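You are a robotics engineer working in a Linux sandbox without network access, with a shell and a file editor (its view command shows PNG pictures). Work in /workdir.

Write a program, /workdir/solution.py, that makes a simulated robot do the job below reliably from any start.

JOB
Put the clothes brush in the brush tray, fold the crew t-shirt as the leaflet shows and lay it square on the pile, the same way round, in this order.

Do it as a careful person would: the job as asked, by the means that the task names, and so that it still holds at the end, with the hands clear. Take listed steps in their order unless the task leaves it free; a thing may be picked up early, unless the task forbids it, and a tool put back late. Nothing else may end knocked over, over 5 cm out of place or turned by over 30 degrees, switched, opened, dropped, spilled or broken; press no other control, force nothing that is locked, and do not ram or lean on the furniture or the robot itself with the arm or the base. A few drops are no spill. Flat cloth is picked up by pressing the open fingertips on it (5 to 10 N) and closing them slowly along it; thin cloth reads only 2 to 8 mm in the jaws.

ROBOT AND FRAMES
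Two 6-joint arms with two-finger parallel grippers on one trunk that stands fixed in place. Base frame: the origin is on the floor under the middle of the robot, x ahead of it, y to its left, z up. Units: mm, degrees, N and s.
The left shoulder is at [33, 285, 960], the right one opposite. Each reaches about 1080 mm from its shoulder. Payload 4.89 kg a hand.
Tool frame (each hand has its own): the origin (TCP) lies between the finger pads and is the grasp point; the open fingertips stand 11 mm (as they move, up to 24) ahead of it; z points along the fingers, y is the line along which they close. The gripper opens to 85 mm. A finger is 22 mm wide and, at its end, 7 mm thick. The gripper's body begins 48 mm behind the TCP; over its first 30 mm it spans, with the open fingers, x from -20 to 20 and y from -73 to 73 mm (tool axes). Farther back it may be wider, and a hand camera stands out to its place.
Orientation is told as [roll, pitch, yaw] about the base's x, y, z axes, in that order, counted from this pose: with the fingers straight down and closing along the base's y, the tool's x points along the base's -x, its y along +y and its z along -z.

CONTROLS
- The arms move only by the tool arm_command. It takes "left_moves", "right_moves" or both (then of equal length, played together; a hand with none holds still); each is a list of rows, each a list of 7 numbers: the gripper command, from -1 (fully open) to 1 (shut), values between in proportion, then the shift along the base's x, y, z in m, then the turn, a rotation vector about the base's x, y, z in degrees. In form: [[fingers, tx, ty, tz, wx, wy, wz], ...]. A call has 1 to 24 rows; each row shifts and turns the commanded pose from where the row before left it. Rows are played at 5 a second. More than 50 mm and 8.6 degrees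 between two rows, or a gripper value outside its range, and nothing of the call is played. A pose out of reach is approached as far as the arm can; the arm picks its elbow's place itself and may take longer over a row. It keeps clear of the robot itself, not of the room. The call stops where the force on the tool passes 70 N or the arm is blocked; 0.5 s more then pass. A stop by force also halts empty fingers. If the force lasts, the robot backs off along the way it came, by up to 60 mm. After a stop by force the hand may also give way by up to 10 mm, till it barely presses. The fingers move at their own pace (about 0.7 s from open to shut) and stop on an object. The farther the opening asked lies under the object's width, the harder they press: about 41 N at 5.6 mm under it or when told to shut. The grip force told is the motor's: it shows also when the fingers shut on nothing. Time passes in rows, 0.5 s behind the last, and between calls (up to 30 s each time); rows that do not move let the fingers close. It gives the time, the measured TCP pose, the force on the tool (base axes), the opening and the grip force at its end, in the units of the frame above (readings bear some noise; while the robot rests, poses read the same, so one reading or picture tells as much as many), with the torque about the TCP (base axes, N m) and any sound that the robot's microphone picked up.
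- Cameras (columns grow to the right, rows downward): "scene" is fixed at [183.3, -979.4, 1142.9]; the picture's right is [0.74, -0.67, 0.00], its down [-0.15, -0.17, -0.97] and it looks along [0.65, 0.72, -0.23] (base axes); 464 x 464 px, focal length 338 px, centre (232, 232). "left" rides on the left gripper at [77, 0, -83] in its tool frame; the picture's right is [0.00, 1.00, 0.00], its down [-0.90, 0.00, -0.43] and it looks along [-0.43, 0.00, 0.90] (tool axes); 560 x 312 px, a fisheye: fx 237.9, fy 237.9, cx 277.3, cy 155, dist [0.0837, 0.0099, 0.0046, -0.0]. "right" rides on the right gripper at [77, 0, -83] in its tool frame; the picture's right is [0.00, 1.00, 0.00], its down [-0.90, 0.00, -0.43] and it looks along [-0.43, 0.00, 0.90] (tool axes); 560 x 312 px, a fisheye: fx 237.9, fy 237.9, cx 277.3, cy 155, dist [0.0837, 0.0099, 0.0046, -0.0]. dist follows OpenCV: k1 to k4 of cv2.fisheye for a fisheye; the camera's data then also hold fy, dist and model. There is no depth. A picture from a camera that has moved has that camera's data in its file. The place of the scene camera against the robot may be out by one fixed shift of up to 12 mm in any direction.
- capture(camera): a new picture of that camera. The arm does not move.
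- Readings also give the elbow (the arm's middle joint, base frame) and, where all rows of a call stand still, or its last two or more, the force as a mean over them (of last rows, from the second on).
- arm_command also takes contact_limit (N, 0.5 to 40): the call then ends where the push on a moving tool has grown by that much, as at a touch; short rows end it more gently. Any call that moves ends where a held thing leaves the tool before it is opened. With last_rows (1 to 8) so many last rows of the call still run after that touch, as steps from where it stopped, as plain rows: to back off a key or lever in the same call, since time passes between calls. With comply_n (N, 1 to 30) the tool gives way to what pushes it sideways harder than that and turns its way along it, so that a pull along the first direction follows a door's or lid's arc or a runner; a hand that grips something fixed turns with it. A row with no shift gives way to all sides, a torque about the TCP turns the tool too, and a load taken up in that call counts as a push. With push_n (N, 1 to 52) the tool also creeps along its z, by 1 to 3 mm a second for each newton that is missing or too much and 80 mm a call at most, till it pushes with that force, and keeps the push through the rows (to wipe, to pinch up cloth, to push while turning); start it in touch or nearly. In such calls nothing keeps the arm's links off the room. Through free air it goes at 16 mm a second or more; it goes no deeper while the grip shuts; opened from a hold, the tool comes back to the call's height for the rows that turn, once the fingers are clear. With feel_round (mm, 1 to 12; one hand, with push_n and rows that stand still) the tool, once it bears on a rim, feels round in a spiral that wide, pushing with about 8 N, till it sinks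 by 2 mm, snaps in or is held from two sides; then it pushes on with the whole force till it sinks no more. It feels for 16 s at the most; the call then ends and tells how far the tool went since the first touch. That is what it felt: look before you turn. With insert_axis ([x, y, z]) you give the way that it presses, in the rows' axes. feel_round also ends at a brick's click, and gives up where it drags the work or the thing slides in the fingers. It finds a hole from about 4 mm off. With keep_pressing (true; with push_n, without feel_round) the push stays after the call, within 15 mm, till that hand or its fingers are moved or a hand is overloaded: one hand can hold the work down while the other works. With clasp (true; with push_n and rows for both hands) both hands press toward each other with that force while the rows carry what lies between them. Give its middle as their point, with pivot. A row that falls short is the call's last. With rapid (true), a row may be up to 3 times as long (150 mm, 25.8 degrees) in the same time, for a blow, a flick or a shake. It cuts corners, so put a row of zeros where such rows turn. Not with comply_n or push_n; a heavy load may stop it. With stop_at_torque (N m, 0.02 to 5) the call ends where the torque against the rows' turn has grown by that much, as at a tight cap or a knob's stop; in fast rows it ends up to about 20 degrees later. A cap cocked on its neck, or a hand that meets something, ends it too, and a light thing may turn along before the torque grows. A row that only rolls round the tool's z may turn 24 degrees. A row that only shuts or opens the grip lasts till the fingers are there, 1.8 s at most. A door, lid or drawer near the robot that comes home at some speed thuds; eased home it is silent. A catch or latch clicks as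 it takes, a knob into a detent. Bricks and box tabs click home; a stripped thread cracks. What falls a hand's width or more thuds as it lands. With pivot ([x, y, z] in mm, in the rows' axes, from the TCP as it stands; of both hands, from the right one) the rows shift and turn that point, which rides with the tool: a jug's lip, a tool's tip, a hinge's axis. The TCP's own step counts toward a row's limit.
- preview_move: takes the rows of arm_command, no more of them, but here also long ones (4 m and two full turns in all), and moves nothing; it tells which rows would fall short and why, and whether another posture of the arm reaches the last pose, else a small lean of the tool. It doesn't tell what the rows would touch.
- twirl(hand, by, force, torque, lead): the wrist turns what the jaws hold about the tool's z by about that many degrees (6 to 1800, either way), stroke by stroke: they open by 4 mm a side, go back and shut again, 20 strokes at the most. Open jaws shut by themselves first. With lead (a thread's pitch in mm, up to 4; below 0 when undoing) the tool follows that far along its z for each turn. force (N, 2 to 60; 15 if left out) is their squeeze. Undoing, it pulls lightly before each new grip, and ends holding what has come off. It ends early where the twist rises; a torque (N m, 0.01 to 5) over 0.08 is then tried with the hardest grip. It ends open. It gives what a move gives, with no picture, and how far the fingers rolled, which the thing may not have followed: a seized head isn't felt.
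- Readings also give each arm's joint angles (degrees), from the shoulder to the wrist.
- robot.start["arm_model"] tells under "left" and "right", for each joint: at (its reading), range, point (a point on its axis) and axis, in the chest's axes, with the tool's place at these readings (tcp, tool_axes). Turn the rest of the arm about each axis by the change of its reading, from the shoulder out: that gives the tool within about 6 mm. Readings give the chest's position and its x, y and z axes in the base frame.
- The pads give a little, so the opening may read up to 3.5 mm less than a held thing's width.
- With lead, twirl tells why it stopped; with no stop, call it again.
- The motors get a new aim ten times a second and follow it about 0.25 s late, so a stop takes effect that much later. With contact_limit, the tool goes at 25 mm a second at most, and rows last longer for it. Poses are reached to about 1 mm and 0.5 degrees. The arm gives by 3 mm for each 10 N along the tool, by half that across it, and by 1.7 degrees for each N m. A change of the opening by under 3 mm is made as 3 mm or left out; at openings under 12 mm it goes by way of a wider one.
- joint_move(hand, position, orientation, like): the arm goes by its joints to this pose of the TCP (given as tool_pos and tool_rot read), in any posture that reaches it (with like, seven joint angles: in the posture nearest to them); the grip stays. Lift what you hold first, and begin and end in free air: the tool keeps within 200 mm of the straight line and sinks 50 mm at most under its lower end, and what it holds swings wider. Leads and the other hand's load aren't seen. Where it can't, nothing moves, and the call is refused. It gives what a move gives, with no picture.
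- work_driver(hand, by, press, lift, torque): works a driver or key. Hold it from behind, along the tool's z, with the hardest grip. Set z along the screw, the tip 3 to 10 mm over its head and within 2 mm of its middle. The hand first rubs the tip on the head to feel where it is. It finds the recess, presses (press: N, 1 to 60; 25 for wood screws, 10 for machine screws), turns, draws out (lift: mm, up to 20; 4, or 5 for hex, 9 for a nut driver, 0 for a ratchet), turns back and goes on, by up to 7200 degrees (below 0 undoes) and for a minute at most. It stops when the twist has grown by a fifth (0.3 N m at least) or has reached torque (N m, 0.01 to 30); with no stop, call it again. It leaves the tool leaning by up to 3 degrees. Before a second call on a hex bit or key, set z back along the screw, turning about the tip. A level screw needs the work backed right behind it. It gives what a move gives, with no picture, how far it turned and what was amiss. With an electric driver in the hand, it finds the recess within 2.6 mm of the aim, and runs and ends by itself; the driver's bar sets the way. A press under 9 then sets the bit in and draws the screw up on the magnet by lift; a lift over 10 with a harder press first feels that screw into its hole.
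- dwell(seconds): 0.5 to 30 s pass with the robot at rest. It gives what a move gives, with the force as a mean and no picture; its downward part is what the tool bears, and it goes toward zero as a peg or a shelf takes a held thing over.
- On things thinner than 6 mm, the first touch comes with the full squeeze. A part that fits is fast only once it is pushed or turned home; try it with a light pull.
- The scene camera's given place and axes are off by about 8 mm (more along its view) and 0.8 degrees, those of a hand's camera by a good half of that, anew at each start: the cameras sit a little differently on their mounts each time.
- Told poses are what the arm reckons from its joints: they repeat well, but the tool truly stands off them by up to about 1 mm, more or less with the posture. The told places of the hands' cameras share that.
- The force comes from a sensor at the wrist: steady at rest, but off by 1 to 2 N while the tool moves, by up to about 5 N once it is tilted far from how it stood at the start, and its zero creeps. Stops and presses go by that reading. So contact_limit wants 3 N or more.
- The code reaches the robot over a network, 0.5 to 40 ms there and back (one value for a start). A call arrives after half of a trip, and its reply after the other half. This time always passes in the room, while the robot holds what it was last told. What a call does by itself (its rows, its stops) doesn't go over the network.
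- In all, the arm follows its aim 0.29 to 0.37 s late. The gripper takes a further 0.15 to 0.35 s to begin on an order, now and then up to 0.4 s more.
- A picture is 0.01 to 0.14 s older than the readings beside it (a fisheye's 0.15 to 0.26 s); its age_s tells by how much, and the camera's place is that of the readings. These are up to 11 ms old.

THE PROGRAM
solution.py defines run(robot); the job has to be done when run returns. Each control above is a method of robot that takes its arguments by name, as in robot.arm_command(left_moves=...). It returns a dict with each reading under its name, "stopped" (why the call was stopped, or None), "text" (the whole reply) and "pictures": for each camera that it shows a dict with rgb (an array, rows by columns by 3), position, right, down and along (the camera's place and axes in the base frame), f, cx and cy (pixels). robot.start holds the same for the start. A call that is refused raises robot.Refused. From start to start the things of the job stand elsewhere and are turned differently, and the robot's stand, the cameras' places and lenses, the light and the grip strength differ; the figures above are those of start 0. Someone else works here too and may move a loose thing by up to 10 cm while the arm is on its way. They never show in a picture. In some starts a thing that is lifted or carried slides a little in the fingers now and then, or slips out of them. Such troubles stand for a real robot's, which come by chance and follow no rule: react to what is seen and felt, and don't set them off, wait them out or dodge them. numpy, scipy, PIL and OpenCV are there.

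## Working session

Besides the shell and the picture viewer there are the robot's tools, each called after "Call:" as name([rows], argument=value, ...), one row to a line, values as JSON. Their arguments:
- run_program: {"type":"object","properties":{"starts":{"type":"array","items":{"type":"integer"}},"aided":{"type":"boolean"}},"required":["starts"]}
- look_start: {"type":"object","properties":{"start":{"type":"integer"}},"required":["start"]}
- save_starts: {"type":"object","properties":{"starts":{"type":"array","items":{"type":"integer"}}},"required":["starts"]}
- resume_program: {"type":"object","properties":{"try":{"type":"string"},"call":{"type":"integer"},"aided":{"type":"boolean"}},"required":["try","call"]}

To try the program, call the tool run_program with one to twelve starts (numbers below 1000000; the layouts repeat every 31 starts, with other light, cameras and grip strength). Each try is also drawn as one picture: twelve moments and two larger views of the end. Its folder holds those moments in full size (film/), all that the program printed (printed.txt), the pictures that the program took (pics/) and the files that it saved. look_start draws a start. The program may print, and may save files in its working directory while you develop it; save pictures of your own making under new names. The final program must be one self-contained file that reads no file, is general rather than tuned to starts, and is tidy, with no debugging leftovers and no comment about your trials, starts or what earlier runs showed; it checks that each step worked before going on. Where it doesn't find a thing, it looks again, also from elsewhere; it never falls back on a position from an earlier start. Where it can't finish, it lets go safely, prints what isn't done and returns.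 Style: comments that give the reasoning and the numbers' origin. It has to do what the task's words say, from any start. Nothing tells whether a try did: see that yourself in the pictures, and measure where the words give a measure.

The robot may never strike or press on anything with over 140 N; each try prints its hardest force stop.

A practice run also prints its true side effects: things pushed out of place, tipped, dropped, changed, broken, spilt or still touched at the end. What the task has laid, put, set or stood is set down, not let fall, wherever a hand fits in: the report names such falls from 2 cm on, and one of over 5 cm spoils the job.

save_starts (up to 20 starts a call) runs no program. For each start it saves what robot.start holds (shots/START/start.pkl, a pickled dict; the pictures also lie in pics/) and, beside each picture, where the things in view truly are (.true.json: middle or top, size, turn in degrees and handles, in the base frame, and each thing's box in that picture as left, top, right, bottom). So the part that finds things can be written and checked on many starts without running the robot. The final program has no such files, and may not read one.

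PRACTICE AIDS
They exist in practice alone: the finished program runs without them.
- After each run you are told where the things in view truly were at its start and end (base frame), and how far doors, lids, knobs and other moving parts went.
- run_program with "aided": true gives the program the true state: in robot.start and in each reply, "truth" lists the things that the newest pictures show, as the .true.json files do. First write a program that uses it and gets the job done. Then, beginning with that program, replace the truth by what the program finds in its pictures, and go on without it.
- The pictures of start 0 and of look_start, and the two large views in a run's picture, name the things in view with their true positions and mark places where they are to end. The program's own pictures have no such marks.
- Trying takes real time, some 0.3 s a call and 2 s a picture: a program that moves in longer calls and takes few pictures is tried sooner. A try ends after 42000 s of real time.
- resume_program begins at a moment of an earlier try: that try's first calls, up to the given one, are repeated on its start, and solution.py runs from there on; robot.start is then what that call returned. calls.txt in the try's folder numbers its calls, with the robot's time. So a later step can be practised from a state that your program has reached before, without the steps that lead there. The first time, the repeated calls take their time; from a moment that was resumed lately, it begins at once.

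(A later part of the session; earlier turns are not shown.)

Call:
run_program(starts=[3722,3757,3791,3823,3857,3889,3924,3958,3991,4023,4057,4090])

```text
start 3722: the program ran to its end; ended at 319 s after 210 calls; force stops 0; side effects: none; picture: runs/037_start3722/film.png
truly, at the start (base frame, mm): clothes brush middle [843.0, -310.0, 796.0], turned -86.0 degrees; crew tray top [677.0, 456.0, 744.0], turned -1.0 degrees; orange crew t-shirt middle [845.0, 215.0, 749.0], its own corners (two of the hem, then the upper outer ends) [[927.0, 114.0, 775.0], [772.0, 281.0, 765.0], [892.0, -100.0, 741.0], [833.0, 567.0, 741.0]], the middle of its top edge [1032.0, 258.0, 742.0], 50% lying open; brush tray middle [677.0, 456.0, 751.0], turned -1.0 degrees; folded crew t-shirt middle [853.0, -323.0, 769.0], turned -96.0 degrees; folded crew t-shirt middle [858.0, -325.0, 749.0], turned -99.0 degrees
truly, at the end (base frame, mm): clothes brush middle [682.0, 446.0, 760.0], turned -180.0 degrees; crew tray top [683.0, 456.0, 744.0], turned -1.0 degrees; orange crew t-shirt middle [833.0, -334.0, 791.0], its own corners (two of the hem, then the upper outer ends) [[978.0, -246.0, 784.0], [957.0, -437.0, 783.0], [894.0, -326.0, 784.0], [931.0, -341.0, 786.0]], the middle of its top edge [1023.0, -359.0, 781.0], 31% lying open; brush tray middle [683.0, 456.0, 751.0], turned -1.0 degrees; tile leaflet middle [650.0, -932.0, 873.0], turned 0.0 degrees
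Folded: 286 mm wide at the collar, 291 at the crease, 362 long.
Laid: 10 mm across, -14 mm along and -3.5 degrees off the pile.
Done.

start 3757: the program ran to its end; ended at 320 s after 211 calls; force stops 0; side effects: none; picture: runs/037_start3757/film.png
truly, at the start (base frame, mm): clothes brush middle [890.0, -364.0, 796.0], turned -67.0 degrees; crew tray top [753.0, 386.0, 744.0], turned -7.0 degrees; orange crew t-shirt middle [895.0, 165.0, 749.0], its own corners (two of the hem, then the upper outer ends) [[977.0, 64.0, 775.0], [822.0, 231.0, 765.0], [942.0, -150.0, 741.0], [882.0, 517.0, 741.0]], the middle of its top edge [1082.0, 208.0, 742.0], 50% lying open; brush tray middle [753.0, 386.0, 751.0], turned -7.0 degrees
truly, at the end (base frame, mm): clothes brush middle [728.0, 377.0, 760.0], turned 173.0 degrees; crew tray top [753.0, 387.0, 744.0], turned -7.0 degrees; orange crew t-shirt middle [887.0, -387.0, 791.0], its own corners (two of the hem, then the upper outer ends) [[982.0, -229.0, 781.0], [1038.0, -448.0, 785.0], [947.0, -354.0, 784.0], [988.0, -353.0, 786.0]], the middle of its top edge [1077.0, -359.0, 781.0], 31% lying open; brush tray middle [753.0, 387.0, 751.0], turned -7.0 degrees
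Folded: 285 mm wide at the collar, 290 at the crease, 361 long.
Laid: 4 mm across, -9 mm along and -3.5 degrees off the pile.
Done.

start 3791: the program ran to its end; ended at 316 s after 208 calls; force stops 0; side effects: none; picture: runs/037_start3791/film.png
truly, at the start (base frame, mm): clothes brush middle [833.0, -436.0, 796.0], turned -76.0 degrees; crew tray top [684.0, 375.0, 744.0], turned 11.0 degrees; orange crew t-shirt middle [845.0, 65.0, 749.0], its own corners (two of the hem, then the upper outer ends) [[927.0, -36.0, 775.0], [772.0, 131.0, 765.0], [892.0, -250.0, 741.0], [832.0, 417.0, 741.0]], the middle of its top edge [1032.0, 108.0, 742.0], 50% lying open; brush tray middle [684.0, 375.0, 751.0], turned 11.0 degrees; folded crew t-shirt middle [844.0, -448.0, 769.0], turned -87.0 degrees; folded crew t-shirt middle [848.0, -441.0, 749.0], turned -90.0 degrees
truly, at the end (base frame, mm): clothes brush middle [688.0, 363.0, 760.0], turned -169.0 degrees; crew tray top [685.0, 374.0, 744.0], turned 11.0 degrees; orange crew t-shirt middle [832.0, -451.0, 790.0], its own corners (two of the hem, then the upper outer ends) [[969.0, -360.0, 784.0], [986.0, -543.0, 784.0], [886.0, -429.0, 785.0], [930.0, -444.0, 789.0]], the middle of its top edge [1018.0, -440.0, 781.0], 30% lying open; brush tray middle [685.0, 374.0, 751.0], turned 11.0 degrees
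Folded: 282 mm wide at the collar, 292 at the crease, 356 long.
Laid: -2 mm across, -8 mm along and -0.5 degrees off the pile.
Done.

start 3823: the program ran to its end; ended at 330 s after 214 calls; force stops 0; side effects: none; picture: runs/037_start3823/film.png
truly, at the start (base frame, mm): clothes brush middle [876.0, -371.0, 796.0], turned -83.0 degrees; crew tray top [755.0, 383.0, 744.0], turned -20.0 degrees; orange crew t-shirt middle [895.0, 115.0, 749.0], its own corners (two of the hem, then the upper outer ends) [[977.0, 14.0, 775.0], [822.0, 181.0, 765.0], [942.0, -200.0, 741.0], [882.0, 467.0, 741.0]], the middle of its top edge [1082.0, 158.0, 742.0], 50% lying open; brush tray middle [755.0, 383.0, 751.0], turned -20.0 degrees
truly, at the end (base frame, mm): clothes brush middle [755.0, 374.0, 760.0], turned 162.0 degrees; crew tray top [756.0, 383.0, 744.0], turned -20.0 degrees; orange crew t-shirt middle [870.0, -384.0, 791.0], its own corners (two of the hem, then the upper outer ends) [[1018.0, -292.0, 787.0], [1011.0, -492.0, 783.0], [930.0, -368.0, 784.0], [968.0, -392.0, 785.0]], the middle of its top edge [1054.0, -399.0, 781.0], 30% lying open; brush tray middle [756.0, 383.0, 751.0], turned -20.0 degrees
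Folded: 289 mm wide at the collar, 291 at the crease, 352 long.
Laid: -8 mm across, -8 mm along and -2.0 degrees off the pile.
Done.

start 3857: the program ran to its end; ended at 324 s after 210 calls; force stops 0; side effects: none; picture: runs/037_start3857/film.png
truly, at the start (base frame, mm): clothes brush middle [910.0, -349.0, 796.0], turned -76.0 degrees; crew tray top [736.0, 390.0, 744.0], turned -1.0 degrees; orange crew t-shirt middle [895.0, 165.0, 749.0], its own corners (two of the hem, then the upper outer ends) [[977.0, 64.0, 775.0], [822.0, 231.0, 765.0], [942.0, -150.0, 741.0], [882.0, 517.0, 741.0]], the middle of its top edge [1082.0, 208.0, 742.0], 50% lying open; brush tray middle [736.0, 390.0, 751.0], turned -1.0 degrees
truly, at the end (base frame, mm): clothes brush middle [732.0, 378.0, 760.0], turned -180.0 degrees; crew tray top [733.0, 389.0, 744.0], turned -1.0 degrees; orange crew t-shirt middle [904.0, -363.0, 790.0], its own corners (two of the hem, then the upper outer ends) [[1024.0, -295.0, 798.0], [1047.0, -435.0, 784.0], [979.0, -352.0, 784.0], [1004.0, -358.0, 792.0]], the middle of its top edge [1088.0, -339.0, 781.0], 31% lying open; brush tray middle [733.0, 389.0, 751.0], turned -1.0 degrees
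Folded: 298 mm wide at the collar, 291 at the crease, 353 long.
Laid: -12 mm across, -7 mm along and 1.5 degrees off the pile.
Done.

start 3889: the program ran to its end; ended at 332 s after 218 calls; force stops 0; side effects: none; picture: runs/037_start3889/film.png
truly, at the start (base frame, mm): clothes brush middle [859.0, -418.0, 796.0], turned -72.0 degrees; crew tray top [677.0, 417.0, 744.0], turned -6.0 degrees; orange crew t-shirt middle [845.0, 115.0, 749.0], its own corners (two of the hem, then the upper outer ends) [[927.0, 14.0, 775.0], [772.0, 181.0, 765.0], [892.0, -199.0, 741.0], [832.0, 468.0, 741.0]], the middle of its top edge [1032.0, 159.0, 742.0], 50% lying open; brush tray middle [677.0, 417.0, 751.0], turned -6.0 degrees
truly, at the end (base frame, mm): clothes brush middle [674.0, 415.0, 760.0], turned 176.0 degrees; crew tray top [672.0, 422.0, 744.0], turned -6.0 degrees; orange crew t-shirt middle [857.0, -434.0, 790.0], its own corners (two of the hem, then the upper outer ends) [[1001.0, -309.0, 783.0], [1020.0, -511.0, 791.0], [917.0, -402.0, 784.0], [944.0, -431.0, 787.0]], the middle of its top edge [1038.0, -407.0, 781.0], 30% lying open; brush tray middle [672.0, 422.0, 751.0], turned -6.0 degrees
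Folded: 292 mm wide at the collar, 297 at the crease, 352 long.
Laid: -8 mm across, -2 mm along and -1.0 degrees off the pile.
Done.

start 3924: the program ran to its end; ended at 320 s after 212 calls; force stops 0; side effects: none; picture: runs/037_start3924/film.png
truly, at the start (base frame, mm): clothes brush middle [852.0, -478.0, 796.0], turned -81.0 degrees; crew tray top [727.0, 351.0, 744.0], turned 7.0 degrees; orange crew t-shirt middle [845.0, 15.0, 749.0], its own corners (two of the hem, then the upper outer ends) [[927.0, -86.0, 775.0], [772.0, 81.0, 765.0], [892.0, -300.0, 741.0], [832.0, 367.0, 741.0]], the middle of its top edge [1032.0, 58.0, 742.0], 50% lying open; brush tray middle [727.0, 351.0, 751.0], turned 7.0 degrees; folded crew t-shirt middle [863.0, -491.0, 769.0], turned -92.0 degrees; folded crew t-shirt middle [868.0, -490.0, 749.0], turned -94.0 degrees
truly, at the end (base frame, mm): clothes brush middle [731.0, 350.0, 760.0], turned -173.0 degrees; crew tray top [725.0, 354.0, 744.0], turned 7.0 degrees; orange crew t-shirt middle [843.0, -494.0, 790.0], its own corners (two of the hem, then the upper outer ends) [[984.0, -432.0, 784.0], [1002.0, -582.0, 786.0], [896.0, -470.0, 784.0], [934.0, -488.0, 786.0]], the middle of its top edge [1028.0, -496.0, 781.0], 30% lying open; brush tray middle [725.0, 354.0, 751.0], turned 7.0 degrees
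Folded: 292 mm wide at the collar, 303 at the crease, 353 long.
Laid: -8 mm across, -0 mm along and -0.5 degrees off the pile.
Done.

start 3958: the simulator could not run this start; take another

start 3991: the program ran to its end; ended at 360 s after 239 calls; force stops 0; side effects: none; picture: runs/037_start3991/film.png
truly, at the start (base frame, mm): clothes brush middle [876.0, -315.0, 796.0], turned -75.0 degrees; crew tray top [746.0, 529.0, 744.0], turned -17.0 degrees; orange crew t-shirt middle [895.0, 215.0, 749.0], its own corners (two of the hem, then the upper outer ends) [[977.0, 114.0, 775.0], [822.0, 281.0, 765.0], [942.0, -100.0, 741.0], [883.0, 567.0, 741.0]], the middle of its top edge [1082.0, 258.0, 742.0], 50% lying open; brush tray middle [746.0, 529.0, 751.0], turned -17.0 degrees
truly, at the end (base frame, mm): clothes brush middle [738.0, 517.0, 760.0], turned 164.0 degrees; crew tray top [744.0, 526.0, 744.0], turned -17.0 degrees; orange crew t-shirt middle [874.0, -332.0, 790.0], its own corners (two of the hem, then the upper outer ends) [[1014.0, -227.0, 784.0], [1033.0, -411.0, 788.0], [941.0, -323.0, 785.0], [969.0, -323.0, 788.0]], the middle of its top edge [1055.0, -325.0, 781.0], 30% lying open; brush tray middle [744.0, 526.0, 751.0], turned -17.0 degrees
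Folded: 302 mm wide at the collar, 298 at the crease, 349 long.
Laid: 4 mm across, -2 mm along and -2.5 degrees off the pile.
Done.

start 4023: the program ran to its end; ended at 310 s after 207 calls; force stops 0; side effects: none; picture: runs/037_start4023/film.png
truly, at the start (base frame, mm): clothes brush middle [855.0, -376.0, 796.0], turned -80.0 degrees; crew tray top [707.0, 481.0, 744.0], turned -3.0 degrees; orange crew t-shirt middle [845.0, 165.0, 749.0], its own corners (two of the hem, then the upper outer ends) [[927.0, 64.0, 775.0], [772.0, 231.0, 765.0], [892.0, -150.0, 741.0], [832.0, 517.0, 741.0]], the middle of its top edge [1032.0, 208.0, 742.0], 50% lying open; brush tray middle [707.0, 481.0, 751.0], turned -3.0 degrees
truly, at the end (base frame, mm): clothes brush middle [704.0, 470.0, 760.0], turned 177.0 degrees; crew tray top [706.0, 482.0, 744.0], turned -3.0 degrees; orange crew t-shirt middle [848.0, -389.0, 792.0], its own corners (two of the hem, then the upper outer ends) [[975.0, -331.0, 785.0], [977.0, -502.0, 785.0], [905.0, -357.0, 784.0], [951.0, -397.0, 786.0]], the middle of its top edge [1038.0, -395.0, 781.0], 29% lying open; brush tray middle [706.0, 482.0, 751.0], turned -3.0 degrees
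Folded: 284 mm wide at the collar, 291 at the crease, 358 long.
Laid: -0 mm across, -8 mm along and -3.0 degrees off the pile.
Done.

start 4057: the program ran to its end; ended at 327 s after 206 calls; force stops 0; side effects: none; picture: runs/037_start4057/film.png
truly, at the start (base frame, mm): clothes brush middle [882.0, -360.0, 796.0], turned -85.0 degrees; crew tray top [720.0, 358.0, 744.0], turned 3.0 degrees; orange crew t-shirt middle [895.0, 165.0, 749.0], its own corners (two of the hem, then the upper outer ends) [[977.0, 64.0, 775.0], [822.0, 231.0, 765.0], [942.0, -150.0, 741.0], [882.0, 517.0, 741.0]], the middle of its top edge [1082.0, 208.0, 742.0], 50% lying open; brush tray middle [720.0, 358.0, 751.0], turned 3.0 degrees; folded crew t-shirt middle [892.0, -374.0, 769.0], turned -95.0 degrees; folded crew t-shirt middle [897.0, -376.0, 749.0], turned -98.0 degrees
truly, at the end (base frame, mm): clothes brush middle [715.0, 343.0, 760.0], turned -177.0 degrees; crew tray top [716.0, 361.0, 744.0], turned 4.0 degrees; orange crew t-shirt middle [873.0, -371.0, 791.0], its own corners (two of the hem, then the upper outer ends) [[1010.0, -297.0, 788.0], [1010.0, -460.0, 782.0], [935.0, -364.0, 784.0], [970.0, -385.0, 786.0]], the middle of its top edge [1062.0, -380.0, 781.0], 30% lying open; brush tray middle [716.0, 361.0, 751.0], turned 4.0 degrees
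Folded: 293 mm wide at the collar, 298 at the crease, 358 long.
Laid: -10 mm across, -6 mm along and 1.0 degrees off the pile.
Done.

start 4090: the program ran to its end; ended at 323 s after 211 calls; force stops 0; side effects: none; picture: runs/037_start4090/film.png
truly, at the start (base frame, mm): clothes brush middle [827.0, -479.0, 796.0], turned -78.0 degrees; crew tray top [688.0, 275.0, 744.0], turned 11.0 degrees; orange crew t-shirt middle [845.0, 65.0, 749.0], its own corners (two of the hem, then the upper outer ends) [[927.0, -36.0, 775.0], [772.0, 131.0, 765.0], [892.0, -250.0, 741.0], [832.0, 417.0, 741.0]], the middle of its top edge [1032.0, 108.0, 742.0], 50% lying open; brush tray middle [688.0, 275.0, 751.0], turned 11.0 degrees
truly, at the end (base frame, mm): clothes brush middle [693.0, 269.0, 760.0], turned -170.0 degrees; crew tray top [690.0, 276.0, 744.0], turned 10.0 degrees; orange crew t-shirt middle [832.0, -497.0, 790.0], its own corners (two of the hem, then the upper outer ends) [[960.0, -346.0, 783.0], [958.0, -598.0, 790.0], [906.0, -484.0, 785.0], [944.0, -494.0, 782.0]], the middle of its top edge [1021.0, -509.0, 781.0], 32% lying open
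Folded: 283 mm wide at the collar, 289 at the crease, 362 long.
Laid: 9 mm across, -20 mm along and -4.0 degrees off the pile.
Not done: the shirt does not lie square on the pile.
```

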